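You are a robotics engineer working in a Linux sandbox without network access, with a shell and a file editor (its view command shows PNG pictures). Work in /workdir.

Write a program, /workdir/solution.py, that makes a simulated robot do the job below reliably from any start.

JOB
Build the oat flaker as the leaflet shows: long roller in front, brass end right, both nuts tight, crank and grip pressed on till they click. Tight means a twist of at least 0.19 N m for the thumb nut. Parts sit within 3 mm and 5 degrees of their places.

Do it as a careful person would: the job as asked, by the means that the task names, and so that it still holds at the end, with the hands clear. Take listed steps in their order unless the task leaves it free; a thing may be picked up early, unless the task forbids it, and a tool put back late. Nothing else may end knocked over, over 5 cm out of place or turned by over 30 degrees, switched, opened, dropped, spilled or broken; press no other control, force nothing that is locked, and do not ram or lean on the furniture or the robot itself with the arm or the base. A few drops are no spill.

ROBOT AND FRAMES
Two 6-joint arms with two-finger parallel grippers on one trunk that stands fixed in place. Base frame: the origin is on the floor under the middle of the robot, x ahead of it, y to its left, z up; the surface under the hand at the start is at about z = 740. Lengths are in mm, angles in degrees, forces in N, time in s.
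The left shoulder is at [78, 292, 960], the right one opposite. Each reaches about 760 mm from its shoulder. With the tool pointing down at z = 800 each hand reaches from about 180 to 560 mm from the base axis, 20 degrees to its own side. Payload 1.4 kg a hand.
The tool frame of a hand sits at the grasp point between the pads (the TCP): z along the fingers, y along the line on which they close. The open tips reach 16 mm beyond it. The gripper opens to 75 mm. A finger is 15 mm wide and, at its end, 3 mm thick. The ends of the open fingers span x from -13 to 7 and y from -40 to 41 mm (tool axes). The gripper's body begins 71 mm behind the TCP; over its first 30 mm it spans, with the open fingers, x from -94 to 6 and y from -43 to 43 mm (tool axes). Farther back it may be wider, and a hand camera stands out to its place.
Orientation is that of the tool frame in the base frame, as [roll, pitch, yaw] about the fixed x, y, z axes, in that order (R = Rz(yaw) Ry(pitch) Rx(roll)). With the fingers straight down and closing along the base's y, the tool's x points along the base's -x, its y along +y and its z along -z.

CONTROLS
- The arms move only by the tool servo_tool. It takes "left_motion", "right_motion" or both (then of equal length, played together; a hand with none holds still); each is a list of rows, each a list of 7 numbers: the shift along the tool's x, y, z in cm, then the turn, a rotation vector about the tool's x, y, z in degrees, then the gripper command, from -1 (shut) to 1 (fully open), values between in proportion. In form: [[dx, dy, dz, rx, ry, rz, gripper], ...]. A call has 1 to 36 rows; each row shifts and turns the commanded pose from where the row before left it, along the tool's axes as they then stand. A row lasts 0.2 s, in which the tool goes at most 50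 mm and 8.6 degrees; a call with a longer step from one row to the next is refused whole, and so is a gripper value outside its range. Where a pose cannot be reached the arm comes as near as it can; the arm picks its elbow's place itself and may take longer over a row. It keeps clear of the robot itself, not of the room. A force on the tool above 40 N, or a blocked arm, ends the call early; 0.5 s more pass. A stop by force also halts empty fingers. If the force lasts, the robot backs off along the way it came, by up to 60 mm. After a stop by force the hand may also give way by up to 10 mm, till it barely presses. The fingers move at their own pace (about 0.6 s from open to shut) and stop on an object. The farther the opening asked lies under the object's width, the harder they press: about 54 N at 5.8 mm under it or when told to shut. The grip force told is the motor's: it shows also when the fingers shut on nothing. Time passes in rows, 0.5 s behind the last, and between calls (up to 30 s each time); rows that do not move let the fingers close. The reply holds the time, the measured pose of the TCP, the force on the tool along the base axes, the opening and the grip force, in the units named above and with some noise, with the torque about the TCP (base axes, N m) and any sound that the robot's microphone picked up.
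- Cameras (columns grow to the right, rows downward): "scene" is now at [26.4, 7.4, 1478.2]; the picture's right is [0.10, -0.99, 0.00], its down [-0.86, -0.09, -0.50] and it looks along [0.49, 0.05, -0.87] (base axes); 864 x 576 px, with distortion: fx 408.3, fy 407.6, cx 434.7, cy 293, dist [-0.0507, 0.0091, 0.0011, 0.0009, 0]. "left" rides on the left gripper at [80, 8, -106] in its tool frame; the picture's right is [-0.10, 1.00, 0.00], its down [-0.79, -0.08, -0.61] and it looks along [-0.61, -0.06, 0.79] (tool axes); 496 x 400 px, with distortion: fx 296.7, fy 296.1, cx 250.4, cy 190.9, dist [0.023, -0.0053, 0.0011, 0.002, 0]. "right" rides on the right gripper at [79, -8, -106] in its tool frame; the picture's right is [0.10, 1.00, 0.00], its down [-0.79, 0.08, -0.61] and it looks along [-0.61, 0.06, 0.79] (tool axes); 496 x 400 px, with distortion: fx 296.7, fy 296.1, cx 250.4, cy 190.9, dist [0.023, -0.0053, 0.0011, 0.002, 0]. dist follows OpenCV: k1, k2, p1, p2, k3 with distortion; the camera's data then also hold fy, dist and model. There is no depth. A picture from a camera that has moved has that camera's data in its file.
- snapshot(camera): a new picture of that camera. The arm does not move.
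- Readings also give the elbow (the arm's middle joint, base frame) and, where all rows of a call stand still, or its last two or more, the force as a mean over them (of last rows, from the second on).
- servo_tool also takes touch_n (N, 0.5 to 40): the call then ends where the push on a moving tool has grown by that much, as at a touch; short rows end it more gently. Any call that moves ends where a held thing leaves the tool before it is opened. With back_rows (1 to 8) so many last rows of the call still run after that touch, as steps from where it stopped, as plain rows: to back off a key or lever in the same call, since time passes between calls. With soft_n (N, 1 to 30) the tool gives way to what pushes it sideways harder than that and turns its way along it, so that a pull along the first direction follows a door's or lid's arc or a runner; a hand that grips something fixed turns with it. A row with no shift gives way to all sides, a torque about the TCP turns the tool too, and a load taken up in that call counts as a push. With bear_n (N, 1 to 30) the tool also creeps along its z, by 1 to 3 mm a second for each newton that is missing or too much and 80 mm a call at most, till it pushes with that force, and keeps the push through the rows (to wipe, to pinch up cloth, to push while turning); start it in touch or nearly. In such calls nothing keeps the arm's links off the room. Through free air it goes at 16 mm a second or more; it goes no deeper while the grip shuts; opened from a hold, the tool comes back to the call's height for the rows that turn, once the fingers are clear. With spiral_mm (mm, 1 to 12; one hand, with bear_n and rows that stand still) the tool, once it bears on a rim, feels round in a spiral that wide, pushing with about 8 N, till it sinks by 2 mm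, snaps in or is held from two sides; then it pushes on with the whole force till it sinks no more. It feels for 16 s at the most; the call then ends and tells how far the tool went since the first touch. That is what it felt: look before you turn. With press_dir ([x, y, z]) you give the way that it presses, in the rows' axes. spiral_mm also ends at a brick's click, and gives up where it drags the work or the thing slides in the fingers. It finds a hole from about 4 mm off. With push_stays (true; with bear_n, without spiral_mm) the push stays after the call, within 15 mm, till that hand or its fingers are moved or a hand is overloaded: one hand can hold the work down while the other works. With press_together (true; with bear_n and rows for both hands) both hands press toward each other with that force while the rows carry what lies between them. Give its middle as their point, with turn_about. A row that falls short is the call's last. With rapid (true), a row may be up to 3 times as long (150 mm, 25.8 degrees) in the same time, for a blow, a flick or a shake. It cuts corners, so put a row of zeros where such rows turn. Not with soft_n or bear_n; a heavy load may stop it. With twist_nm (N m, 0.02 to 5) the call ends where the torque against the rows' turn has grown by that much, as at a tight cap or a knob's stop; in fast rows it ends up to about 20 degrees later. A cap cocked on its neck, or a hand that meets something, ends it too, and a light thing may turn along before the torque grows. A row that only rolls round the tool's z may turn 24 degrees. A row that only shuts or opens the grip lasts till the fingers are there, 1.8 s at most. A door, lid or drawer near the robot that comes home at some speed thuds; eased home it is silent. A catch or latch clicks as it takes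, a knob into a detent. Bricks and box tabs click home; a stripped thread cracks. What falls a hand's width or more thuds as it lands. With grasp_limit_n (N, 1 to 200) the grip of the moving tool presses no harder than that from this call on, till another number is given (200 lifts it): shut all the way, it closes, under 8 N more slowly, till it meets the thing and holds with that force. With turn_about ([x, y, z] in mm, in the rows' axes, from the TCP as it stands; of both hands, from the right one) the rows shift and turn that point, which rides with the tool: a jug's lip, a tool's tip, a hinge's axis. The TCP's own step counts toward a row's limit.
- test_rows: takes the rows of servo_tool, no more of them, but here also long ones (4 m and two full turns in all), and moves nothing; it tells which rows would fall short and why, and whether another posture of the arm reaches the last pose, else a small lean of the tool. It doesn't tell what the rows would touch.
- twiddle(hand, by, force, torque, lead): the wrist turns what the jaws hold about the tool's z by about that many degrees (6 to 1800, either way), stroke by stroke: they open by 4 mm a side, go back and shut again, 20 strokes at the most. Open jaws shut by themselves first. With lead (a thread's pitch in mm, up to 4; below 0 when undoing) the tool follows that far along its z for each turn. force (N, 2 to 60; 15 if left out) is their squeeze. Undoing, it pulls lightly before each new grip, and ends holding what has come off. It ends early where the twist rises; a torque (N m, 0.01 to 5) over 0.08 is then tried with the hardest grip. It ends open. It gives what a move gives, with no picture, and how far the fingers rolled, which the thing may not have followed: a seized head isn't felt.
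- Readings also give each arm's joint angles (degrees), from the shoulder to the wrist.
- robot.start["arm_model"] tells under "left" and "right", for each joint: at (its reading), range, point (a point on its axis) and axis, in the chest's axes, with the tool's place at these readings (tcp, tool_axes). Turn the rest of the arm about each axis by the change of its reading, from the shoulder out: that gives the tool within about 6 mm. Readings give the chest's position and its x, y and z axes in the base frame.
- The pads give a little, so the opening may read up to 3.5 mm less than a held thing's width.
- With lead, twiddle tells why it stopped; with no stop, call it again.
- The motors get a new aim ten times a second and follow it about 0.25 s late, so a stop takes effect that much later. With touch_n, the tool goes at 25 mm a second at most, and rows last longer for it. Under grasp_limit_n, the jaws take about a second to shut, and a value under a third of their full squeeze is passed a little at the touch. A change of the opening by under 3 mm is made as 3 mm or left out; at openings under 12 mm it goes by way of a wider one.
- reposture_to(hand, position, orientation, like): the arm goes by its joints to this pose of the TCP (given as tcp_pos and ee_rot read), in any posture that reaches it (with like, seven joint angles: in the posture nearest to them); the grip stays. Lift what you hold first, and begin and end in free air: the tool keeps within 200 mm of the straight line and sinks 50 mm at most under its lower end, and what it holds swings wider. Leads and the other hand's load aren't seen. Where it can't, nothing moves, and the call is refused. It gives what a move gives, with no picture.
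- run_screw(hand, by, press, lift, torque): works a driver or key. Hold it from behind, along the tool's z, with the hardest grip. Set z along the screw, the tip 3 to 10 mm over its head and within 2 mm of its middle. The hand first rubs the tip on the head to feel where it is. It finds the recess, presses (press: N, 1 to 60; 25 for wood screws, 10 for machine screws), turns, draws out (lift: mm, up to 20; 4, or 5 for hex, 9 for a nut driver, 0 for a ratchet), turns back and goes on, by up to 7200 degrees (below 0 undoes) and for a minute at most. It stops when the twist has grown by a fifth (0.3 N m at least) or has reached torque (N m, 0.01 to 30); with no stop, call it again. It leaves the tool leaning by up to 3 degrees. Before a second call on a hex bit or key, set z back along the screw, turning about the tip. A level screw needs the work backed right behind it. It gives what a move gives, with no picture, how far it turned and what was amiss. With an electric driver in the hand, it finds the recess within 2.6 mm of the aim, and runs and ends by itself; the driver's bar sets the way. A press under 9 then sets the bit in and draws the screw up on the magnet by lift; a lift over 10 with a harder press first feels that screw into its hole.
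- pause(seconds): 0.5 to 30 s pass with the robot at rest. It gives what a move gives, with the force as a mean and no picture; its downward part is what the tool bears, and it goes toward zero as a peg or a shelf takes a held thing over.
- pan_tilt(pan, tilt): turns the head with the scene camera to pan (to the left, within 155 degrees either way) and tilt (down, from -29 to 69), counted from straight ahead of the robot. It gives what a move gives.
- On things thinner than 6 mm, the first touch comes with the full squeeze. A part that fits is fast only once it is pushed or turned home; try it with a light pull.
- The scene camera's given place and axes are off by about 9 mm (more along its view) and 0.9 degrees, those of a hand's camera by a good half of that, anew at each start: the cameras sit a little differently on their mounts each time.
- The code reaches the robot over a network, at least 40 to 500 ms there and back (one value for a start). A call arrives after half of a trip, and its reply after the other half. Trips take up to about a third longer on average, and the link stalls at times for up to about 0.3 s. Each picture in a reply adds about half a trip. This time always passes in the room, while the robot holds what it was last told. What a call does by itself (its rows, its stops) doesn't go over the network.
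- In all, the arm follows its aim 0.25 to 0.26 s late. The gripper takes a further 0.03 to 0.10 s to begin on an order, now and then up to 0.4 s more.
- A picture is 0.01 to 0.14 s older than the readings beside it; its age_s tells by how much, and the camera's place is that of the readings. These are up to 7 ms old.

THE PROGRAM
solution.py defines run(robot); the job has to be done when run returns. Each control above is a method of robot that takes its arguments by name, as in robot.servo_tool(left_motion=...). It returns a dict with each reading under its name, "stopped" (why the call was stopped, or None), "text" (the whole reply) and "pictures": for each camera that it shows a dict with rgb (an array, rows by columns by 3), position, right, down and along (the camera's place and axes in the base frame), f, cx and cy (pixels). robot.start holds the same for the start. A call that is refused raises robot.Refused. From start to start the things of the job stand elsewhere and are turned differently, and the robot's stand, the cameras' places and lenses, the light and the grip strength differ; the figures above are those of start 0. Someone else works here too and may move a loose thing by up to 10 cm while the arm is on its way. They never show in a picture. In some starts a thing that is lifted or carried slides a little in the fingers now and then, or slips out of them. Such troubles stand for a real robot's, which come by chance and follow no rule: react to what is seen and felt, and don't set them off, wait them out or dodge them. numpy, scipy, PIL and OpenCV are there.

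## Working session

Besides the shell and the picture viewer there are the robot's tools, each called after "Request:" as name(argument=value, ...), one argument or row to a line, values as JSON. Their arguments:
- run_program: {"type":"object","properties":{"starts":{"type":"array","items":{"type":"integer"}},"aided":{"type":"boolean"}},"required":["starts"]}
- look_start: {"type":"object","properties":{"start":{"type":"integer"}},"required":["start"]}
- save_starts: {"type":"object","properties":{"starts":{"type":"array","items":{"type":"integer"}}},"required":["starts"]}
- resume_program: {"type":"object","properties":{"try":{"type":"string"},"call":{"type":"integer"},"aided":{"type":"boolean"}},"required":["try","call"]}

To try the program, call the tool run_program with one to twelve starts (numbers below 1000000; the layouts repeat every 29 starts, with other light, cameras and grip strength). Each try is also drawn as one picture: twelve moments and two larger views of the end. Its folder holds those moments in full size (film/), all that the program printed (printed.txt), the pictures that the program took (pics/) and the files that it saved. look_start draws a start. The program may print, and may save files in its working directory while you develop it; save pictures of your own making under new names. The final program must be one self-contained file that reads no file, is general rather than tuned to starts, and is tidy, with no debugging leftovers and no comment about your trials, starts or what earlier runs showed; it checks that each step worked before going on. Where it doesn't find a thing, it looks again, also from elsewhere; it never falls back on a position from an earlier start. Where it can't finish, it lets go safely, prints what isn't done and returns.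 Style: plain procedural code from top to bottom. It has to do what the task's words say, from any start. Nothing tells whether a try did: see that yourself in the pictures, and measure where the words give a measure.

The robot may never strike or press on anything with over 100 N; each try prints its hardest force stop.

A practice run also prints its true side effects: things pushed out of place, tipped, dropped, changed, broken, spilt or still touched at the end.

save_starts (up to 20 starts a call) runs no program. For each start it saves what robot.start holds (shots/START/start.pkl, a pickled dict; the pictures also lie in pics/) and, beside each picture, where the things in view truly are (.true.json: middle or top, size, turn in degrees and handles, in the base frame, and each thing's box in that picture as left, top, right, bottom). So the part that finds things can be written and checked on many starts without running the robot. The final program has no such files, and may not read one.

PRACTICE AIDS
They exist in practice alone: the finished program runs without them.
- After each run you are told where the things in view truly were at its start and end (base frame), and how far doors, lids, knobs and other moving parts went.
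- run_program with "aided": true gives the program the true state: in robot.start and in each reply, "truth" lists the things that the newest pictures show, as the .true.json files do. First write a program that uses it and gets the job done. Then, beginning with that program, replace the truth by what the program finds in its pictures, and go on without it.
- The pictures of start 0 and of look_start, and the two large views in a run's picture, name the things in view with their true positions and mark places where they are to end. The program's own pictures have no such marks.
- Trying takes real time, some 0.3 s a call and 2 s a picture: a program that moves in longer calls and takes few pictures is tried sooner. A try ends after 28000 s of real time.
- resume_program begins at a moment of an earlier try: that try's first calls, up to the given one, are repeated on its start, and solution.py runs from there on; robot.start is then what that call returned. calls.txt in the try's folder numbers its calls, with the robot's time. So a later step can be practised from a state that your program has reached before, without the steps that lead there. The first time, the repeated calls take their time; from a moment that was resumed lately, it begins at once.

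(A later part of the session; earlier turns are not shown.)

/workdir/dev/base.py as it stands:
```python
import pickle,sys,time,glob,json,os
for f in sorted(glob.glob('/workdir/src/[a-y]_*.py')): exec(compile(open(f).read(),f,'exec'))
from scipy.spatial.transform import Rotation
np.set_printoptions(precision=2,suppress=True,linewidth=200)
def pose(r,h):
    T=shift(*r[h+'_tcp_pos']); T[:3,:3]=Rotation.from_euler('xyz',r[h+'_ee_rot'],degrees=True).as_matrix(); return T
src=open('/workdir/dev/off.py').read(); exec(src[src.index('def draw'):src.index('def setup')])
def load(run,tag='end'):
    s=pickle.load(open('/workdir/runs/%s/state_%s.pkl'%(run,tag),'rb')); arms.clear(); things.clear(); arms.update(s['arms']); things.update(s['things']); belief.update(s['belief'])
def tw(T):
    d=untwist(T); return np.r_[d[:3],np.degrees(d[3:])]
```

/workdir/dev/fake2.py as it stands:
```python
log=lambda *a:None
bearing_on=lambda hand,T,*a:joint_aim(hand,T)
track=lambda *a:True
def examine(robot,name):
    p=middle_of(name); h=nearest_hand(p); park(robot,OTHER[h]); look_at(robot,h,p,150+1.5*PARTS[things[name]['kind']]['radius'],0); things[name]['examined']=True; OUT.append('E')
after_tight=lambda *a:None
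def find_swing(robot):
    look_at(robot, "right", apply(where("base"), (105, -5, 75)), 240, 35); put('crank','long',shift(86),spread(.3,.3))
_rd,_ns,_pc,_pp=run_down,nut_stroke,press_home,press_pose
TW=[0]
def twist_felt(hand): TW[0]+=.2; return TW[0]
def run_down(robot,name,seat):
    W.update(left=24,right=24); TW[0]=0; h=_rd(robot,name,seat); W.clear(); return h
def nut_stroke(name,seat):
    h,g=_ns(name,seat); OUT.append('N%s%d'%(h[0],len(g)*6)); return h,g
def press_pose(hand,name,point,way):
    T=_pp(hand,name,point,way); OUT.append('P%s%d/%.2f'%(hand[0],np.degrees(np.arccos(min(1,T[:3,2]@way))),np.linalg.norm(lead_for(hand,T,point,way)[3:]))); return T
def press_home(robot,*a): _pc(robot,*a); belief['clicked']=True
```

```bash
cd /workdir && wc -l src/*.py && cat dev/fake.py | head -150 && cat dev/all.sh
```

```text
   164 src/a_geom.py
    49 src/b_model.py
    75 src/c_arm.py
   113 src/c_parts.py
   158 src/d_belief.py
   220 src/e_vision.py
   286 src/f_find.py
   253 src/g_move.py
   238 src/h_plan.py
   150 src/i_look.py
   446 src/j_handle.py
   142 src/k_base.py
   297 src/l_job.py
  2591 total
# offline dry run of the planning: kinematic robot, no pictures.  fake.py layouts...
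exec(open('/workdir/dev/base.py').read())
import traceback
sys.path.insert(0,'/workdir/dev'); from lay import layout
KIND={'flaker base':'base','flaker cheek':'cheek','bearing keeper':'keeper','bronze bearing':'bearing','short roller':'short','long roller':'long','flaker deck':'deck','flaker hopper':'hopper','flaker hopper lid':'lid','flake box':'box','thumb nut':'nut'}
OUT=[]
def setup(s):
    arms.clear(); things.clear(); belief.update(cov=np.zeros((0,0)),white={},phantoms=[],reserved=[],clicked=False)
    f='/workdir/dev/states/%d.pkl'%s
    for h in HANDS:
        arms[h]=dict(error=ARM_USUAL.copy(),block=new_block(ARM_SPREAD),reading=PARKED[h],aim=PARKED[h],opening=75.,width=75.,holds=None,span=0.,exit=None,trail=np.zeros(6),free=np.zeros(6),force=np.zeros(3),torque=np.zeros(3)); note_reading(h,PARKED[h])
    add_thing('scene',None)
    for kind,count in STOCK.items():
        for k in range(count): add_thing(kind if count==1 else '%s %d'%(kind,k+1),kind)
    def place(kind,T):
        n=[n for n in missing() if things[n]['kind']==kind]
        if n: lay(n[0],T,.5,.5); things[n[0]]['found']=True
    if os.path.exists(f):
        for n,t in pickle.load(open(f,'rb'))['things'].items():
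            if t['found']: place(t['kind'],t['local'])
    else:
        for x in layout(s):
            k=KIND.get(x['name'])
            if k:
                T=turn(2,x['yaw']+(90 if k in('long','short') else 0))@PARTS[k]['rests'][0]; c=apply(T,PARTS[k]['mid']); place(k,shift(x['centre'][0]-c[0],x['centre'][1]-c[1],TABLE)@T)
        m=(middle_of('short')+apply(where('long'),(0,0,0)))/2; place('rack',shift(m[0],m[1],TABLE)@turn(2,heading(where('short')[:3,0])))
        b=where('base')[:3,3]; place('leaflet',shift(b[0]+180,b[1],TABLE)@turn(2,-90))
        rng=np.random.default_rng(s)
        for n in missing():
            k=things[n]['kind']
            if k:
                for _ in range(999):
                    T=shift(rng.uniform(320,480),rng.uniform(-350,100),TABLE)@turn(2,rng.uniform(0,360))@PARTS[k]['rests'][rng.integers(PARTS[k]['usual']) if k=='grip' else 0]
                    if all(clearance(PARTS[k],T,o,U,30)>=30 for o,U in known_shapes(n)): place(k,T); break
    note_bench()
def play(robot,paths,**kw):
    for h,p in paths.items():
        T=p[-1].copy(); u,_,v=np.linalg.svd(T[:3,:3]); T[:3,:3]=u@v; arms[h]['aim']=T; note_reading(h,T); arms[h]['width']=max(arms[h]['opening'],arms[h]['span'],5.7)
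    return dict(text='',stopped=None)
look=lambda *a:None
track_loose=track_held=inspect=is_in_place=lambda *a:True
confirm=lambda *a:None
def refresh(robot):
    for h in HANDS: park(robot,h)
def find_among(view,name,host,poses,sd):
    put(name,host,poses[0],spread(.3,.3)); return True
settle=lambda robot,hand,goal,*a,**k: glide(robot,hand,goal)
def insert(robot,fit):
    travel(robot,fit['hand'],tool_over(fit,fit['gates'][0]+22)); glide(robot,fit['hand'],tool_over(fit,5 if things[fit['name']]['kind']=='nut' else 0)); T=where(fit['hand'])
    OUT.append('%s%d'%(fit['hand'][0],np.degrees(np.arccos(min(1,-T[2,2]))))); belief['clicked']=False
_take,_aside,_slide,_so=take,move_aside,plan_slide,set_opening
W={}
def take(robot,name,hold,out,*a):
    if a: OUT.append('H')
    W[hold['hand']]=grasps_of(PARTS[things[name]['kind']])['width'][hold['g']]; _take(robot,name,hold,out,*a); W.clear()
def set_opening(robot,hand,o,*a):
    _so(robot,hand,o,*a)
    if o==0 and hand in W: arms[hand]['width']=W[hand]
_sd=set_down
def set_down(robot,name,hold): OUT.append('~'+name[:4]+'%d'%grasps_of(PARTS[things[name]['kind']])['fault'][hold['g']]); _sd(robot,name,hold)
def plan_slide(path,*a):
    g,c=_slide(path,*a); OUT.append('S%d/%d(%s)'%(c,len(path),','.join("%d@%d"%(x["height"],np.degrees(np.arccos(-x["axes"][2,2]))) for x in g))); return g,c
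if os.path.exists('/workdir/dev/fake2.py'): exec(open('/workdir/dev/fake2.py').read())
def keep(f): pickle.dump(dict(arms=arms,things=things,belief=belief),open(f,'wb'))
def back(s,k):
    S=pickle.load(open('/tmp/fk/%d_%d.pkl'%(s,k),'rb')); arms.clear(); things.clear(); arms.update(S['arms']); things.update(S['things']); belief.update(S['belief'])
os.makedirs('/tmp/fk',exist_ok=True)
if __name__=='__main__':
  for s in map(int,sys.argv[1:]):
    setup(s); OUT.clear(); t0=time.time(); worst=0; first=int(os.environ.get('F',0))
    if first:
        if not os.path.exists('/tmp/fk/%d_%d.pkl'%(s,first)): continue
        back(s,first)
    for k,(label,step,*d) in list(enumerate(STEPS))[first:int(os.environ.get('N',99))]:
        t1=time.time(); keep('/tmp/fk/%d_%d.pkl'%(s,k))
        try: refresh(None); step(None,*d); worst=max(worst,time.time()-t1)
        except Mishap as e: OUT.append('\n   FAIL %d %s: %s'%(k,label,e)); keep('/tmp/fk/%d_99.pkl'%s); break
    print(s,'%.0fs/%.0f'%(time.time()-t0,worst),' '.join(OUT),flush=True)
cd /workdir; export OMP_NUM_THREADS=1 OPENBLAS_NUM_THREADS=1
python3 dev/fake.py $(seq 0 2 28) > /tmp/a.txt 2>&1 & python3 dev/fake.py $(seq 1 2 28) > /tmp/b.txt 2>&1; wait; cat /tmp/a.txt /tmp/b.txt
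```

```bash
cd /workdir && cat src/l_job.py
```

```text
# ------------------------------------------------------------------ the steps of the leaflet

NUT_OPENING = 36.0
NUT_TORQUE = 0.33
NUT_CLUTCH = 15.0
GRIP_SEAT = shift(10.2, 0, -62.7)
CRANK_ROOM = hull_of([box((88, 290), (-70, 35), (0, 60))], 8.0)
FINGERTIPS = np.array([(x, y, 16.0) for x in (-5, 6.3) for y in (-3, 3)])


def mount(robot, kind, host, seat, gates):
    """Fetches a part and sets it down into its seat on the host."""
    fit = fetch_for(robot, kind, host, seat, gates)
    insert(robot, fit)
    let_go(robot, fit)
    check_seated(robot, fit["hand"], fit["name"], seat, Z)


def mount_bearing(robot, side, back):
    cheek = min((name for name in things if things[name]["kind"] == "cheek"), key=lambda name: -side * things[name]["local"][0, 3])
    mount(robot, "bearing", cheek, shift(0, 18.6 * back * np.sign(things[cheek]["local"][1, 1]), 75.4), [30])


def nut_stroke(name, seat):
    """The hand that can turn a nut farthest in one go, and the tool's poses on the base for that stroke."""
    strokes = []
    for hand, tilt in itertools.product(HANDS, (0, 8, 15)):
        world = surroundings(hand, (name,), PARKED[OTHER[hand]])
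        grasps = sorted((seat @ shift(z=11) @ turn(2, angle) @ DOWN @ turn(1, -tilt) @ shift(0.5, 0, -11) for angle in range(0, 360, 6)),
                        key=lambda grasp: joints_for(hand, where("base") @ grasp)[5])

        def is_good(grasp):
            T = where("base") @ grasp
            return min(slack(hand, T), slack(hand, shift(z=22) @ T) + 2) > 4 and room(robot_shapes(hand, T, NUT_OPENING), world, 2) >= 2

        runs = [list(run) for good, run in itertools.groupby(grasps, is_good) if good]
        strokes += [(len(run) - tilt / 4, hand, run) for run in runs if len(run) > 4]
    if not strokes:
        raise Mishap("there is no room to turn the %s" % name)
    return max(strokes, key=lambda stroke: stroke[0])[1:]


def twist_felt(hand):
    return arms[hand]["torque"] @ Z


def tighten(robot, hand, end):
    """Twists a firmly held nut ever harder, going no farther than the tool pose `end`. Returns whether it bore the twist that is wanted."""
    felt = []
    for torque in range(650, 1400, 60):
        T = where(hand)
        play_joints(robot, {hand: [bearing_on(hand, T, T[:3, 3], 0 * Z, -torque * Z)] * 5})
        felt = felt[-2:] + [twist_felt(hand)]
        log("TIGHTEN", torque, "%.2f" % twist_felt(hand), tw(inv(T) @ where(hand)), arms[hand]["force"], arms[hand]["width"])
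        if len(felt) == 3 and not NUT_TORQUE / 2 < np.mean(felt) < NUT_TORQUE or gap(where(hand), end)[1] < 10:
            break
    relax(robot, hand)
    return sum(felt) / 3 >= NUT_TORQUE


def run_down(robot, name, seat):
    """Screws a nut down, stroke by stroke, in a light grip that slips when the nut is home, and then tightens it.
    Returns the hand."""
    hand, grasps = nut_stroke(name, seat)
    hold, home = dict(hand=hand, opening=NUT_OPENING, way=22 * Z), False
    log("STROKE", hand, len(grasps) * 6)
    reach_for(robot, name, hold, inv(things[name]["local"]) @ grasps[0])
    for _ in range(10 + 900 // len(grasps)):
        poses = [where("base") @ grasp for grasp in grasps]
        set_opening(robot, hand, 0, 200 if home else NUT_CLUTCH)
        if not 20 < arms[hand]["width"] < 27:
            raise Mishap("the fingers missed the %s" % name)
        if not home:
            play_joints(robot, {hand: [bearing_on(hand, T, T[:3, 3], -1.5 * Z) for T in poses]})
        elif tighten(robot, hand, poses[-1]):
            draw_back(robot, hold)
            return hand
        felt = twist_felt(hand)
        log("TURNED", "%.2f" % felt, tw(inv(poses[-1]) @ where(hand)), arms[hand]["force"], arms[hand]["width"])
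        set_opening(robot, hand, NUT_OPENING)
        reached = np.argmin([gap(T, where(hand))[1] for T in poses])
        play_joints(robot, {hand: [joint_aim(hand, T) for T in poses[reached::-1]]})
        view = look(robot, hand)
        track_loose(view, "base")
        track(view, name, name, spread((0.1, 0.1, 0.7), 0.1), EYE)
        home = not home and (felt > 0.15 or things[name]["local"][2, 3] < seat[2, 3] - 0.3)
        log("NUT", tw(inv(seat) @ things[name]["local"]))
        settle(robot, hand, where("base") @ grasps[0], 1.5, 1.5)
    raise Mishap("the %s would not go tight" % name)


def screw_nut(robot, side):
    """Sets a nut on its rod and turns it down till it is tight."""
    seat = shift(45 * side, 0, 137.9)
    if not things[spare("nut")[0]]["parent"]:
        fit = fetch_for(robot, "nut", "base", seat, [10.1], home=6.5)
        insert(robot, fit)
        let_go(robot, fit)
    name = spare("nut")[0]
    spot_on(robot, nearest_hand(middle_of(name)), name, [shift(z=height) @ seat for height in (5, 2, 8)], spread((0.7, 0.7, 1.5), 1.5))
    check_seated(robot, run_down(robot, name, seat), name, seat, Z)


def find_swing(robot):
    """Looks how far the crank has swung about its shaft. Returns the picture."""
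    hub = shift(*things["crank"]["local"][:3, 3] * X)
    for far, aside in ((240, 35), (280, 10), (240, 60)):
        view = look_at(robot, "right", apply(where("base"), (105, -5, 75)), far, aside)
        track_loose(view, "base")
        if find_among(view, "crank", "long", [hub @ turn(0, angle) for angle in (0, 15, 30, 45, 60, 75, 90, 105, -15, -30)],
                      spread((2, 0.4, 0.4), (6, 1.5, 1.5))):
            log("SWING", tw(inv(where("base")) @ where("crank")), "on long", tw(things["crank"]["local"]))
            return view
    if not things["crank"]["placed"]:
        lose("crank")
    raise Mishap("the crank is not to be seen on its shaft")


def press_pose(hand, name, point, way):
    """The pose in which shut fingertips lie on a point of a part, to push it along a way with the least strain on the wrist."""
    poses = np.array([frame(point, np.cross(Y + Z, way), way) @ turn(1, dip) @ turn(0, swing) @ turn(2, roll)
                      for dip in range(-40, 41, 8) for swing in range(-40, 41, 8) for roll in range(0, 360, 20)])
    for T in poses:
        ahead = FINGERTIPS @ (way @ T[:3, :3])
        T[:3, 3] -= T[:3, :3] @ FINGERTIPS[ahead > ahead.max() - 0.5].mean(0)
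    strain = [np.linalg.norm(lead_for(hand, T, point, way)[3:]) for T in poses]
    cost = pose_cost(hand, poses, 0, (-30 * way, 8 * way)) + 4 * np.array(strain) + 4 * (1 - poses[:, :3, 2] @ way)
    worlds = [surroundings(hand, skip, PARKED[OTHER[hand]]) for skip in ((), (name, things[name]["parent"]))]
    for k, in ranked(cost, 500):
        if all(room(robot_shapes(hand, shift(*way * ahead) @ poses[k], 0), worlds[int(ahead > 0)], 4) >= 4 for ahead in (-30, -12, 1)):
            return poses[k]
    raise Mishap("there is no room to press on the %s" % name)


def touch(robot, hand, name, point, way):
    """Lays shut fingertips on a point of a part. Returns the tool's pose and that point, as they are then known."""
    grasp, point = inv(where(name)) @ press_pose(hand, name, point, way), apply(inv(where(name)), point)
    travel(robot, hand, shift(*-30 * way) @ where(name) @ grasp, 0)
    arms[hand]["hold"] = dict(opening=0)
    for before in (14, 7):
        track_loose(look(robot, hand), "base")
        settle(robot, hand, shift(*-before * way) @ where(name) @ grasp)
    glide(robot, hand, shift(*way) @ where(name) @ grasp, 2)
    return where(name) @ grasp, apply(where(name), point)


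def press_home(robot, name, end):
    """Holds the work down with the left hand and presses on the end of a part with the right, ever harder, till it clicks."""
    down, along = where("base")[:3, :3] @ (0.34, 0, -0.94), -where("base")[:3, 0]
    rest, spot = touch(robot, "left", "deck", apply(where("base"), (-25, -38, 137.9)), down)
    T, point = touch(robot, "right", name, apply(where(name), end * X), along)
    play_joints(robot, {"left": [bearing_on("left", rest, spot, force * down) for force in range(3, 25, 3)]})
    log("BRACED", arms["left"]["force"], tw(inv(rest) @ where("left")), "tool", inv(where("base"))[:3, :3] @ T[:3, 2] * 10)
    for force in range(4, 42, 3):
        if belief["clicked"] or -arms["right"]["force"] @ along > 34 or (where("right") - T)[:3, 3] @ along > 14:
            break
        play_joints(robot, {"right": [bearing_on("right", T, point, (force - less) * along) for less in (2, 1, 0, 0)]})
        log("PRESS", force, inv(where("base"))[:3, :3] @ (where("right") - T)[:3, 3], tw(inv(T) @ where("right"))[3:],
            inv(where("base"))[:3, :3] @ arms["right"]["force"], "left", arms["left"]["force"], belief["clicked"])
    for hand in HANDS[::-1]:
        relax(robot, hand)
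        glide(robot, hand, arms[hand]["exit"], 6)
    loosen("long", spread((1, 0.1, 0.1), 0.1))
    track_loose(look(robot, "right"), "base", 2)
    park(robot, "left")


def click_on(robot, name, end):
    """Sees to it that a part that is on its pin has clicked home."""
    for _ in range(3):
        view = find_swing(robot)
        if name == "grip" and not find_among(view, name, "crank", [shift(out) @ GRIP_SEAT for out in (2, 0, 5, 10)], spread((2, 0.4, 0.4), 1.5)):
            lose(name)
            raise Mishap("the grip is not to be seen on its pin")
        if belief["clicked"]:
            return
        press_home(robot, name, end)
    raise Mishap("the %s did not click" % name)


def slip_on(robot, name, host, seat, gate, **wishes):
    """Fetches a part and slips it onto its pin as far as it goes lightly."""
    fit = fetch_for(robot, name, host, seat, [gate], X, 3.0, **wishes)
    belief["clicked"] = False
    insert(robot, fit)
    let_go(robot, fit)


def mount_crank(robot):
    if not things["crank"]["parent"]:
        clear(robot, CRANK_ROOM, where("base"), "crank")
        regauge("long", nearest_alike(PARTS["long"], where("long"), where("base")))
        loosen("long", spread((1.2, 0.1, 0.1), 0.1))
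        slip_on(robot, "crank", "long", shift(86), 12, likes=np.array([turn(0, angle) for angle in range(0, 91, 15)]))
    click_on(robot, "crank", 15.4)
    things["crank"]["placed"] = True


def mount_grip(robot):
    if not things["grip"]["parent"]:
        slip_on(robot, "grip", "crank", GRIP_SEAT, 17.6)
    click_on(robot, "grip", 47)
    check_seated(robot, "right", "grip", GRIP_SEAT, X)


def start_box(robot, seat, short):
    """Sets the box between the cheeks as far as a hand that holds its front wall can go under the deck.
    The hand's camera then looks past the work, so it is first turned toward it."""
    seat = shift(y=-short) @ seat
    fit = dict(fetch_for(robot, "box", "base", shift(z=6) @ seat, [106 - short, 7], -Y), leeway=14.0, push=2.0)
    hand = fit["hand"]
    T, world = tool_over(fit, 126 - short), surroundings(hand)
    turned = [T @ upright(T, 0 * Z) @ turn(2, angle) @ inv(upright(T, 0 * Z)) for angle in range(-30, 31, 6)]
    turned = [U for U in turned if slack(hand, U) > 1 and room(load_of(hand, U) + robot_shapes(hand, U, 4), world, 7) >= 7]
    travel(robot, hand, max(turned, key=lambda U: (U @ MOUNT[hand])[:3, 2] @ inward(fit), default=T))
    for _ in range(2):
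        inspect(robot, fit)
    insert(robot, fit)
    if arms[hand]["holds"]:
        inspect(robot, fit)
        fit["local"] = shift(y=1.0, z=-1) @ seat
        glide(robot, hand, tool_over(fit, 0), 1.5)
    let_go(robot, fit)
    spot_on(robot, hand, "box", [seat], spread((0.7, 4, 0.3), (0.3, 0.3, 1)))


def slide_box(robot):
    """Starts the box from the front and pushes it to the stop bar with a fingertip on its knob."""
    seat = shift(0, 0.9, 18.7)
    if not things["box"]["parent"]:
        start_box(robot, seat, 59.5)
    hand, way, short = nearest_hand(middle_of("base")), where("base")[:3, 1], seat[1, 3] - things["box"]["local"][1, 3]

    def tool(left):
        tip = frame(apply(where("base") @ seat, (0, -70.5 - left, 26)), np.cross(Z, way), way)
        return tip @ turn(1, 50 + 0.3 * left) @ turn(2, 90 * SIDE[hand]) @ shift(-0.6, 0, -16)

    park(robot, OTHER[hand])
    travel(robot, hand, tool(short + 18), 0)
    arms[hand]["hold"] = dict(opening=0)
    track_loose(look(robot, hand), "base")
    settle(robot, hand, tool(short + 8))
    rows = [joint_aim(hand, tool(left)) for left in np.arange(short + 5, -2, -3)]
    push = lead_for(hand, tool(0), tool(0)[:3, 3], 2.5 * way)
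    play_joints(robot, {hand: rows + [rows[-1] + share * push for share in (0.3, 0.6, 1, 1, 0.5, 0)]})
    put("box", "base", shift(y=min(0, (where(hand) - tool(0))[:3, 3] @ way)) @ seat, spread(1, 0.5))
    glide(robot, hand, tool(25), 6)
    glide(robot, hand, shift(z=50) @ tool(70), 12)
    arms[hand]["exit"] = None
    check_seated(robot, hand, "box", seat, -Y)


STEPS = ([("base", place_base)]
         + [("cheek", mount, "cheek", "base", shift(45 * side, 0, 13.2), [136, 5.5]) for side in BOTH]
         + [("bearing", mount_bearing, side, back) for back in (1, -1) for side in BOTH]
         + [("short roller", mount, "short", "base", shift(0, 18.6, 100.2), [36, 22]),
            ("long roller", mount, "long", "base", shift(0, -18.6, 100.2), [36, 22])]
         + [("keeper", mount, "keeper", "base", shift(45 * side, 0, 105.2), [31, 13.3]) for side in BOTH]
         + [("deck", mount, "deck", "base", shift(0, 0, 130.2), [20.6])]
         + [("nut", screw_nut, side) for side in BOTH]
         + [("crank", mount_crank), ("grip", mount_grip),
            ("hopper", mount, "hopper", "deck", shift(z=1.2), [6.5]),
            ("lid", mount, "lid", "hopper", shift(z=80.5), [7.5]), ("box", slide_box)])


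def attempt(robot, label, step, *details):
    """Does a step, starting it anew after a mishap. Returns whether it got done."""
    for _ in range(10):
        try:
            recover(robot)
            step(robot, *details)
            return True
        except (Mishap, robot.Refused) as trouble:
            print("%s: %s" % (label, trouble))
    return False


def withdraw(robot):
    for hand in HANDS:
        park(robot, hand, 75)


def do_step(robot, step, *details):
    refresh(robot)
    step(robot, *details)


def run(robot):
    begin(robot)
    left = list(STEPS)
    if attempt(robot, "finding the parts", survey):
        while left and attempt(robot, left[0][0], do_step, *left[0][1:]):
            left.pop(0)
    attempt(robot, "drawing back", withdraw)
    print("not done: " + ", ".join(step[0] for step in left) if left else "done")
```

```bash
cd /workdir && cat src/j_handle.py
```

```text
# ------------------------------------------------------------------ handling parts

IN_HAND = spread((0.4, 0.1, 0.4), (0.15, 0.7, 0.15))
SLID = spread((6.5, 0.4, 6.5), (0.6, 6, 0.6))
LANE = hull_of([box((-40, 220), 80, (0, 60))], 8.0)


def track_held(view, name):
    return track(view, name, name, IN_HAND, inv(things[name]["local"]), SLID)


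def is_in_place(robot, hand, name):
    """Looks at a part with a hand's camera. If it is not where it was believed to be, looks for it round there."""
    view, root, point = look(robot, hand), root_of(name), middle_of(name)
    confirm(view, [other for other in near(point, 110) if root_of(other) != root])
    if track_loose(view, root) or shown(view, name) < 70 or things[name]["vouched"] or things[name]["parent"] in HANDS:
        return not turn_about(view, name, 0.25)
    if len(members_of(root)) > 1:
        track_loose(look_at(robot, hand, point, 300), root, 8)
    elif not search(view, name, point, 130) and not search(look_at(robot, hand, point, 300), name, point, 150):
        belief["phantoms"].append((things[name]["kind"], where(name)))
        lose(name)
    things[name]["vouched"] = things[name]["found"] and np.linalg.norm(middle_of(name) - point) < 3
    return False


def check_place(robot, hand, name):
    if not is_in_place(robot, hand, name):
        raise Mishap("the %s was not where it had been seen" % name)


def examine(robot, name):
    """Looks at a loose part from close by, along its axis, to tell how it lies and which way round."""
    thing, point = things[name], middle_of(name)
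    shape, hand = PARTS[thing["kind"]], nearest_hand(point)
    spin = shape["spin"] or 0
    axis, length = where(name)[:3, spin], shape["high"][spin]
    aside = (heading(axis) - heading(point - shoulder(hand)[:3, 3]) + 90) % 180 - 90
    park(robot, OTHER[hand])
    view = look_at(robot, hand, point, 150 + 1.5 * shape["radius"], np.clip(aside, -60, 60) * (abs(axis[2]) < 0.5))
    confirm(view, [other for other in near(point, 110) if other != name])
    thing["fell"], level = True, apply(where(name), shape["points"])[:, 2].min() - TABLE
    if not search(view, name, point, 35, level=level * (level > 14)):
        check_place(robot, hand, name)
    T, reverse = inv(camera_of(view)) @ where(name), where(name) @ shift(*2 * shape["mid"]) @ turn(1, 180)
    if thing["kind"] == "bearing":
        find_among(view, name, None, [where(name), reverse], spread(1, 1))
    if thing["kind"] in ("grip", "nut"):
        end = length * (inv(T)[spin, 3] > length / 2)
        bore, rim = (np.mean([look_up(view["rgb"][None], 0, pixels(view, apply(T, ring(spin, (0, 0), radius, end)))) for radius in radii])
                     for radii in ((0.7, 1.5, 2.3), (6, 7, 8)))
        log("BORE end", end, "ratio %.2f" % (bore / rim), "eye", inv(T)[:3, 3])
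        if (bore < 0.72 * rim) == (end > 0):
            regauge(name, reverse)
    thing["examined"] = True


def outside(hold, T):
    """The pose on a hold's way out from the tool pose T at which the open hand is well clear."""
    hand, world = hold["hand"], surroundings(hold["hand"])
    poses = [shift(*hold["way"] * share) @ T for share in (1.0, 1.5, 2.0, 2.5)]
    rooms = [room(robot_shapes(hand, U, hold["opening"]), world, 15) if slack(hand, U) > 0 else -1 for U in poses]
    return poses[np.argmax(np.array(rooms) - 1.5 * np.arange(4) - 99 * (np.minimum.accumulate(rooms) < 2))]


def reach_for(robot, name, hold, grasp):
    """Brings the open fingers round a part; `grasp` is the tool's pose in the part's frame."""
    hand = hold["hand"]
    if not arms[OTHER[hand]]["holds"]:
        park(robot, OTHER[hand])
    travel(robot, hand, outside(hold, where(name) @ grasp), hold["opening"])
    arms[hand]["hold"] = hold
    for share in (0.55, 0.0):
        check_place(robot, hand, name)
        T = where(name) @ grasp
        if slack(hand, T) < -2 or room(robot_shapes(hand, T, hold["opening"]), surroundings(hand), 0, TABLE - 1) < -0.5:
            raise Mishap("the %s has to be taken another way" % name)
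        settle(robot, hand, shift(*hold["way"] * share) @ T, 3.0 if share else 1.3, 2.0 if share else 1.0)


def draw_back(robot, hold):
    """Opens a hand where it is and draws it back."""
    hand = hold["hand"]
    arms[hand].update(holds=None, span=0.0, exit=outside(hold, where(hand)))
    set_opening(robot, hand, hold["opening"])
    glide(robot, hand, arms[hand]["exit"], 10)
    note_trail(hand)


def take(robot, name, hold, out, giver=None):
    """Grasps a part and draws it out of its place, or has the other hand give up its hold on it."""
    hand, shape = hold["hand"], PARTS[things[name]["kind"]]
    arm, (grasp, width, fault) = arms[hand], (grasps_of(shape)[key][hold["g"]] for key in ("pose", "width", "fault"))
    regauge(name, nearest_alike(shape, where(name), hold["pose"]))
    reach_for(robot, name, hold, grasp)
    set_opening(robot, hand, 0)
    things[name]["vouched"] = False
    if arm["width"] < 0.3 or fault < LOOSE and not width - 4.5 < arm["width"] < width + 2.5:
        loosen(name, 8 * ON_TABLE, upright(where(name), shape["centre"]))
        raise Mishap("the fingers missed the %s" % name)
    attach(name, hand)
    if fault < LOOSE:
        loosen(name, spread((0.5, 3, 0.5), (3, 1.0, 3)), inv(things[name]["local"]))
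        expect(name, inv(grasp), spread((30, 0.25, 30), (0.6, 45, 0.6)), inv(things[name]["local"]))
    else:
        loosen(name, spread(2, 10), inv(things[name]["local"]))
    arm.update(holds=name, span=width if fault < LOOSE else arm["width"], exit=shift(*out) @ where(hand))
    if giver:
        draw_back(robot, giver)
        park(robot, giver["hand"])
    for _ in range(2):
        if gap(where(hand), arm["exit"])[0] > 6:
            glide(robot, hand, arm["exit"], 8)
            note_trail(hand)
    track_held(look(robot, hand), name)


def set_down(robot, name, hold):
    """Puts the part that a hand holds on the table."""
    hand, shape = hold["hand"], PARTS[things[name]["kind"]]

    def tool(height):
        return shift(z=height) @ hold["pose"] @ inv(things[name]["local"])

    travel(robot, hand, tool(25))
    view = look(robot, hand)
    track_held(view, name)
    confirm(view, near(hold["pose"][:3, 3], 130))
    settle(robot, hand, tool(7), 3.0, 2.0)
    glide(robot, hand, tool(-5), 3)
    offset = apply(where(name), shape["centre"]) - apply(hold["pose"], shape["centre"])
    lay(name, shift(*offset[:2]) @ hold.get("lands", hold["pose"]), 2.0, 3.0)
    things[name].update(fell=True, examined=things[name]["examined"] or not things[name]["fell"] and things[name]["kind"] != "grip")
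    draw_back(robot, hold)
    is_in_place(robot, hand, name)


def way_out(name):
    """How a part is first lifted or drawn out."""
    thing = things[name]
    if thing["parent"]:
        return thing["out"]
    return Z * (45 if thing["kind"] in ("long", "short") else 25)


def hand_over(robot, name, finals):
    """Gets a part into one of the final holds by way of the other hand. Returns that hold, or None if there is no such way."""
    start = stance(name, where(name), way_out(name))
    holds = meeting(name, start, finals)
    if not holds:
        return None
    first, giver, taker, final = holds
    take(robot, name, first, start["out"])
    for move in (travel, settle):
        move(robot, giver["hand"], giver["pose"] @ inv(things[name]["local"]))
        if not track_held(look(robot, giver["hand"]), name):
            loosen(name, 4 * IN_HAND, inv(things[name]["local"]))
    take(robot, name, taker, 0 * Z, giver)
    return final


def move_aside(robot, names, finals=(), turn_over=False):
    """Puts the first of these parts that can be moved down elsewhere. Returns whether there was one."""
    for name in names:
        start = stance(name, where(name), way_out(name))
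        holds = stopover(name, start, finals, turn_over)
        if holds:
            take(robot, name, holds[0], start["out"])
            set_down(robot, name, holds[1])
            return True
    return False


def in_the_way(shape, poses, berth):
    return [name for name in loose_things() if name not in ("base", "leaflet")
            and min(clearance(shape, T, PARTS[things[name]["kind"]], where(name), berth) for T in poses) < berth]


def clear(robot, shape, T, but):
    """Keeps a room free from now on, and moves all loose parts but one out of it. Returns how many were moved."""
    belief["reserved"].append((shape, T))
    return sum(move_aside(robot, [name]) for name in in_the_way(shape, [T], 1) if name not in (but, *FIXTURES))


def uncover(robot, name):
    """Clears a lane from a part toward the nearer shoulder. Returns whether anything was moved."""
    point = middle_of(name)
    moved = clear(robot, LANE, shift(*point[:2], TABLE) @ turn(2, heading(shoulder(nearest_hand(point))[:3, 3] - point)), name)
    belief["reserved"].pop()
    return moved > 0


def put_away(robot, hand):
    """Puts down what a hand holds, wherever that can be done with the grasp that it has."""
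    name, g = arms[hand]["holds"], arms[hand]["hold"]["g"]
    shape = PARTS[things[name]["kind"]]
    poses, crowding = spare_poses(name)
    for k, in ranked(hold_costs(shape, poses, [arms[hand]["hold"]]) + crowding, 60):
        hold = is_free(name, poses[k]) and checked_hold(stance(name, poses[k]), HANDS.index(hand), g)
        if hold:
            return set_down(robot, name, hold)
    raise Mishap("there is no room to put the %s down" % name)


def recover(robot):
    """Takes both hands out of the work and empties them."""
    for hand in HANDS[::-1]:
        arm = arms[hand]
        if not arm["holds"] and arm["opening"] < 5:
            set_opening(robot, hand, arm["hold"]["opening"])
        goal, arm["exit"] = arm["exit"], None
        if goal is not None and gap(where(hand), goal)[0] > 8:
            glide(robot, hand, goal, 6)
    for hand, arm in arms.items():
        if arm["holds"]:
            park(robot, OTHER[hand])
            put_away(robot, hand)


def spare(kind):
    """The parts of a kind that are still to be placed; one that is partly in its place comes before all others."""
    names = [name for name, thing in things.items() if thing["kind"] == kind and thing["found"] and not thing["placed"]]
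    if not names:
        raise Mishap("no %s is to be seen" % kind)
    return [name for name in names if things[name]["parent"]] or names


def fetch(robot, kind, pose, out, **wishes):
    """Takes a part of a kind so that it can be brought to a pose. Returns its name and the hold at that pose."""
    for _ in range(6):
        names = sorted(spare(kind), key=lambda name: np.linalg.norm(middle_of(name) - pose[:3, 3]))
        unsure = [name for name in names if not things[name]["examined"] and not things[name]["parent"]]
        for name in names:
            if name in unsure and (things[name]["fell"] or kind == "grip"):
                examine(robot, name)
            start, end = stance(name, where(name), way_out(name)), stance(name, pose, out, fine=True, **wishes)
            holds = common_grasp(start, end)
            if holds:
                take(robot, name, holds[0], start["out"])
                return name, holds[1]
        finals, unsure = varied_holds(end), [name for name in unsure if not things[name]["examined"]]
        if move_aside(robot, names, finals):
            continue
        if unsure:
            examine(robot, unsure[0])
            continue
        hold = hand_over(robot, names[0], finals)
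        if hold:
            return names[0], hold
        if not (move_aside(robot, names, turn_over=True) or uncover(robot, names[0]) or move_aside(robot, names)):
            break
    raise Mishap("no %s can be held as needed" % kind)


# ------------------------------------------------------------------ fitting parts together

PLAY = dict(long=spread((0.5, 0.05, 0.05), 0.05), crank=spread((0.5, 0.05, 0.05), (2, 0.1, 0.1)))


def fetch_for(robot, kind, host, seat, gates, out=Z, home=1.2, **wishes):
    """Takes a part for a seat on a host. Returns how it has to be fitted there.

    `out` leads away from the seat. The gates are the heights over it of the rims that the part has to be lined up with.
    Under the height `home` the part is in. It may stray from its way by `leeway`, and is pushed with `push` where it catches."""
    name, hold = fetch(robot, kind, where(host) @ seat, where(host)[:3, :3] @ out * (gates[0] + 22), **wishes)
    return dict(name=name, hand=hold["hand"], hold=hold, host=host, local=seat @ hold["like"], out=out, gates=gates, home=home,
                leeway=5.0, push=3.5)


def tool_over(fit, height):
    return where(fit["host"]) @ shift(*fit["out"] * height) @ fit["local"] @ inv(things[fit["name"]]["local"])


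def offset_of(fit):
    return apply(inv(where(fit["host"])), where(fit["name"])[:3, 3]) - fit["local"][:3, 3]


def height_of(fit):
    return offset_of(fit) @ fit["out"]


def is_astray(fit):
    """Whether a part has gone beside its way."""
    return np.linalg.norm(np.cross(offset_of(fit), fit["out"])) > fit["leeway"]


def inward(fit):
    return -where(fit["host"])[:3, :3] @ fit["out"]


def inspect(robot, fit):
    """Looks at a held part and at the work, with the head camera too if the hand's does not show both.
    Returns whether the part was seen."""
    held = work = False
    for camera in (fit["hand"], "scene"):
        if not (held and work):
            view = look(robot, camera)
            held |= track_held(view, fit["name"])
            work |= track_loose(view, "base")
            if fit["host"] in PLAY:
                track(view, fit["host"], fit["host"], PLAY[fit["host"]], EYE)
    return held


def lead(robot, fit, heights, push=0.0, aside=0.0, rock=0.0, swivel=0.0):
    """Aims the part at these heights over its seat, one a row, with a push behind it.

    So that it finds its fit, it is meanwhile stirred with a fading force, and rocked and swivelled by some degrees."""
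    hand, way = fit["hand"], inward(fit)
    axes = frame(where(fit["name"])[:3, 3], np.cross(way, X if abs(way[0]) < 0.7 else Y), way)
    phases, rows = dice.uniform(0, 2 * np.pi, 7), []
    for k, height in enumerate(heights):
        wave = np.sin(2 * np.pi * k / np.array([6.1, 4.6, 8.3, 6.9, 9.7, 5.3, 4.0]) + phases) * (k < len(heights) - 1)
        start = min(1, (k + 1) / 3)
        stir = start * (1 - 0.5 * k / len(heights)) * wave[:5] * (aside, aside, rock, rock, swivel)
        T = axes @ twist(spread(0, stir[2:])) @ inv(axes) @ tool_over(fit, height)
        force = axes[:3, :3] @ (*stir[:2], start * push)
        rows.append(bearing_on(hand, T, axes[:3, 3], force) + 1.3 * FRICTION * np.r_[wave[[5, 6, 6]], 0, 0, 0])
    play_joints(robot, {hand: rows})


def line_up(robot, fit, height):
    """Holds the part still, by sight, straight before its seat."""
    hand = fit["hand"]
    for _ in range(4):
        settle(robot, hand, tool_over(fit, height), tries=1)
        inspect(robot, fit)
        off = untwist(inv(where(fit["name"])) @ where(fit["host"]) @ shift(*fit["out"] * height_of(fit)) @ fit["local"])
        if np.linalg.norm(off[:3]) < 1.1 and np.degrees(np.linalg.norm(off[3:])) < 0.8:
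            return


def slide_on(robot, fit):
    """Leads a part on toward its seat, stirring it where it catches. Returns whether it came so far that it can be let go."""
    stalls, lowest = 0, np.inf
    while stalls < 3 and height_of(fit) > fit["home"] and not is_astray(fit):
        before = height_of(fit)
        lowest, gate = min(lowest, before), next((k for k, gate in enumerate(fit["gates"]) if abs(before - gate) < 2.5), None)
        if not stalls:
            goal = max(-2, before - 24, *[gate - 5 for gate in fit["gates"] if gate < before + 2])
            pace = np.clip((before - goal) / 9, 1, 3)
            lead(robot, fit, np.r_[np.arange(before - pace, goal, -pace), goal, goal, goal])
            stalls = int(before - height_of(fit) < max(1.5, min(before - goal - 3, 12)))
            continue
        if gate is None:
            lead(robot, fit, [before - 1] * 16, fit["push"] + 1.5 * (stalls - 1), 1.8, 1.2 * stalls, 1)
        else:
            lead(robot, fit, [before - 1] * 20, fit["push"], 1.2 + 0.6 * stalls, 2.0 * (stalls - 1) * (gate > 0), 2)
        stalls = 0 if lowest - height_of(fit) > 2.2 else stalls + 1
    relax(robot, fit["hand"])
    if stalls:
        inspect(robot, fit)
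    return height_of(fit) < max(fit["home"] + 1.3, fit["gates"][-1] - 6) and not is_astray(fit)


def slide_in(robot, fit):
    """Leads a part past its gates to its seat. If it sticks or goes astray, draws it back and tries anew."""
    hand, gate = fit["hand"], fit["gates"][0]
    for _ in range(8):
        if height_of(fit) > gate - 2.5:
            line_up(robot, fit, gate + 4)
        if slide_on(robot, fit):
            return
        if is_astray(fit):
            glide(robot, hand, shift(*inward(fit) * (height_of(fit) - gate - 9)) @ where(hand), 6)
        else:
            lead(robot, fit, height_of(fit) + np.array([2, 4, 6, 8, 8]))
    raise Mishap("the %s would not go in" % fit["name"])


def insert(robot, fit):
    """Carries a held part to its seat and sets it in. One that slips out close by is taken to have dropped in."""
    name, hand, gate = fit["name"], fit["hand"], fit["gates"][0]
    travel(robot, hand, tool_over(fit, gate + 22))
    if not inspect(robot, fit):
        raise Mishap("the %s has shifted in the fingers" % name)
    try:
        settle(robot, hand, tool_over(fit, gate + 8), tries=1)
        slide_in(robot, fit)
    except Mishap:
        if things[name]["found"]:
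            raise
        things[name]["found"] = True


def let_go(robot, fit):
    """Leaves a part on its host."""
    things[fit["name"]]["out"] = inward(fit) * (height_of(fit) - fit["gates"][0] - 22)
    attach(fit["name"], fit["host"])
    draw_back(robot, fit["hold"])


def find_among(view, name, host, poses, sd):
    """Believes a part to have that one of several poses on a host which fits the picture best; the first is favoured.
    Returns whether it is seen there."""
    cov, covers, fits = belief["cov"], covers_for(view, name), []
    for k, local in enumerate(poses):
        belief["cov"] = cov.copy()
        put(name, host, local, sd)
        fit = judged(view, name, covers)
        fits.append((fit["trust"] + 0.02 * (k == 0), fit, local, belief["cov"]))
    _, fit, things[name]["local"], belief["cov"] = max(fits, key=lambda found: found[0])
    if fit["trust"] > 0.45:
        take_fit(fit, fit["slope"])
    return fit["trust"] > 0.45


def views_of(robot, hand, name):
    """Pictures of a part on the work: from where a hand is and then, as long as more are asked for, from round about."""
    point = middle_of(name)
    for eye, aside in ((hand, None), (hand, 0), (OTHER[hand], 0), (hand, 45 * SIDE[hand])):
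        if aside is not None:
            park(robot, OTHER[eye])
        view = look(robot, eye) if aside is None else look_at(robot, eye, point, 250, aside)
        things[name]["found"] = False
        track_loose(view, "base")
        things[name]["found"] = True
        yield view


def spot_on(robot, hand, name, poses, sd):
    """Finds a part on the base in one of these poses."""
    if not any(find_among(view, name, "base", poses, sd) for view in views_of(robot, hand, name)):
        lose(name)
        raise Mishap("the %s is not where it was left" % name)


def check_seated(robot, hand, name, seat, out):
    """Makes sure by sight that a part that was let go sits in its seat."""
    host, left, doubts = things[name]["parent"], things[name]["local"], 0
    seat = nearest_alike(PARTS[things[name]["kind"]], seat, left)
    for view in views_of(robot, hand, name):
        if find_among(view, name, host, [shift(*out * height) @ seat for height in (0, 3, 6, 12)] + [left], spread(0.6, 0.7)):
            distance, angle = gap(things[name]["local"], seat)
            if distance < 2.4 and angle < 4:
                expect(name, seat, spread(0.5, 0.5))
                things[name]["placed"] = True
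                return
            doubts += 1
            if doubts > 1:
                raise Mishap("the %s does not sit in its place" % name)
    if not doubts:
        lose(name)
    raise Mishap("the %s is not to be seen in its place" % name)
```

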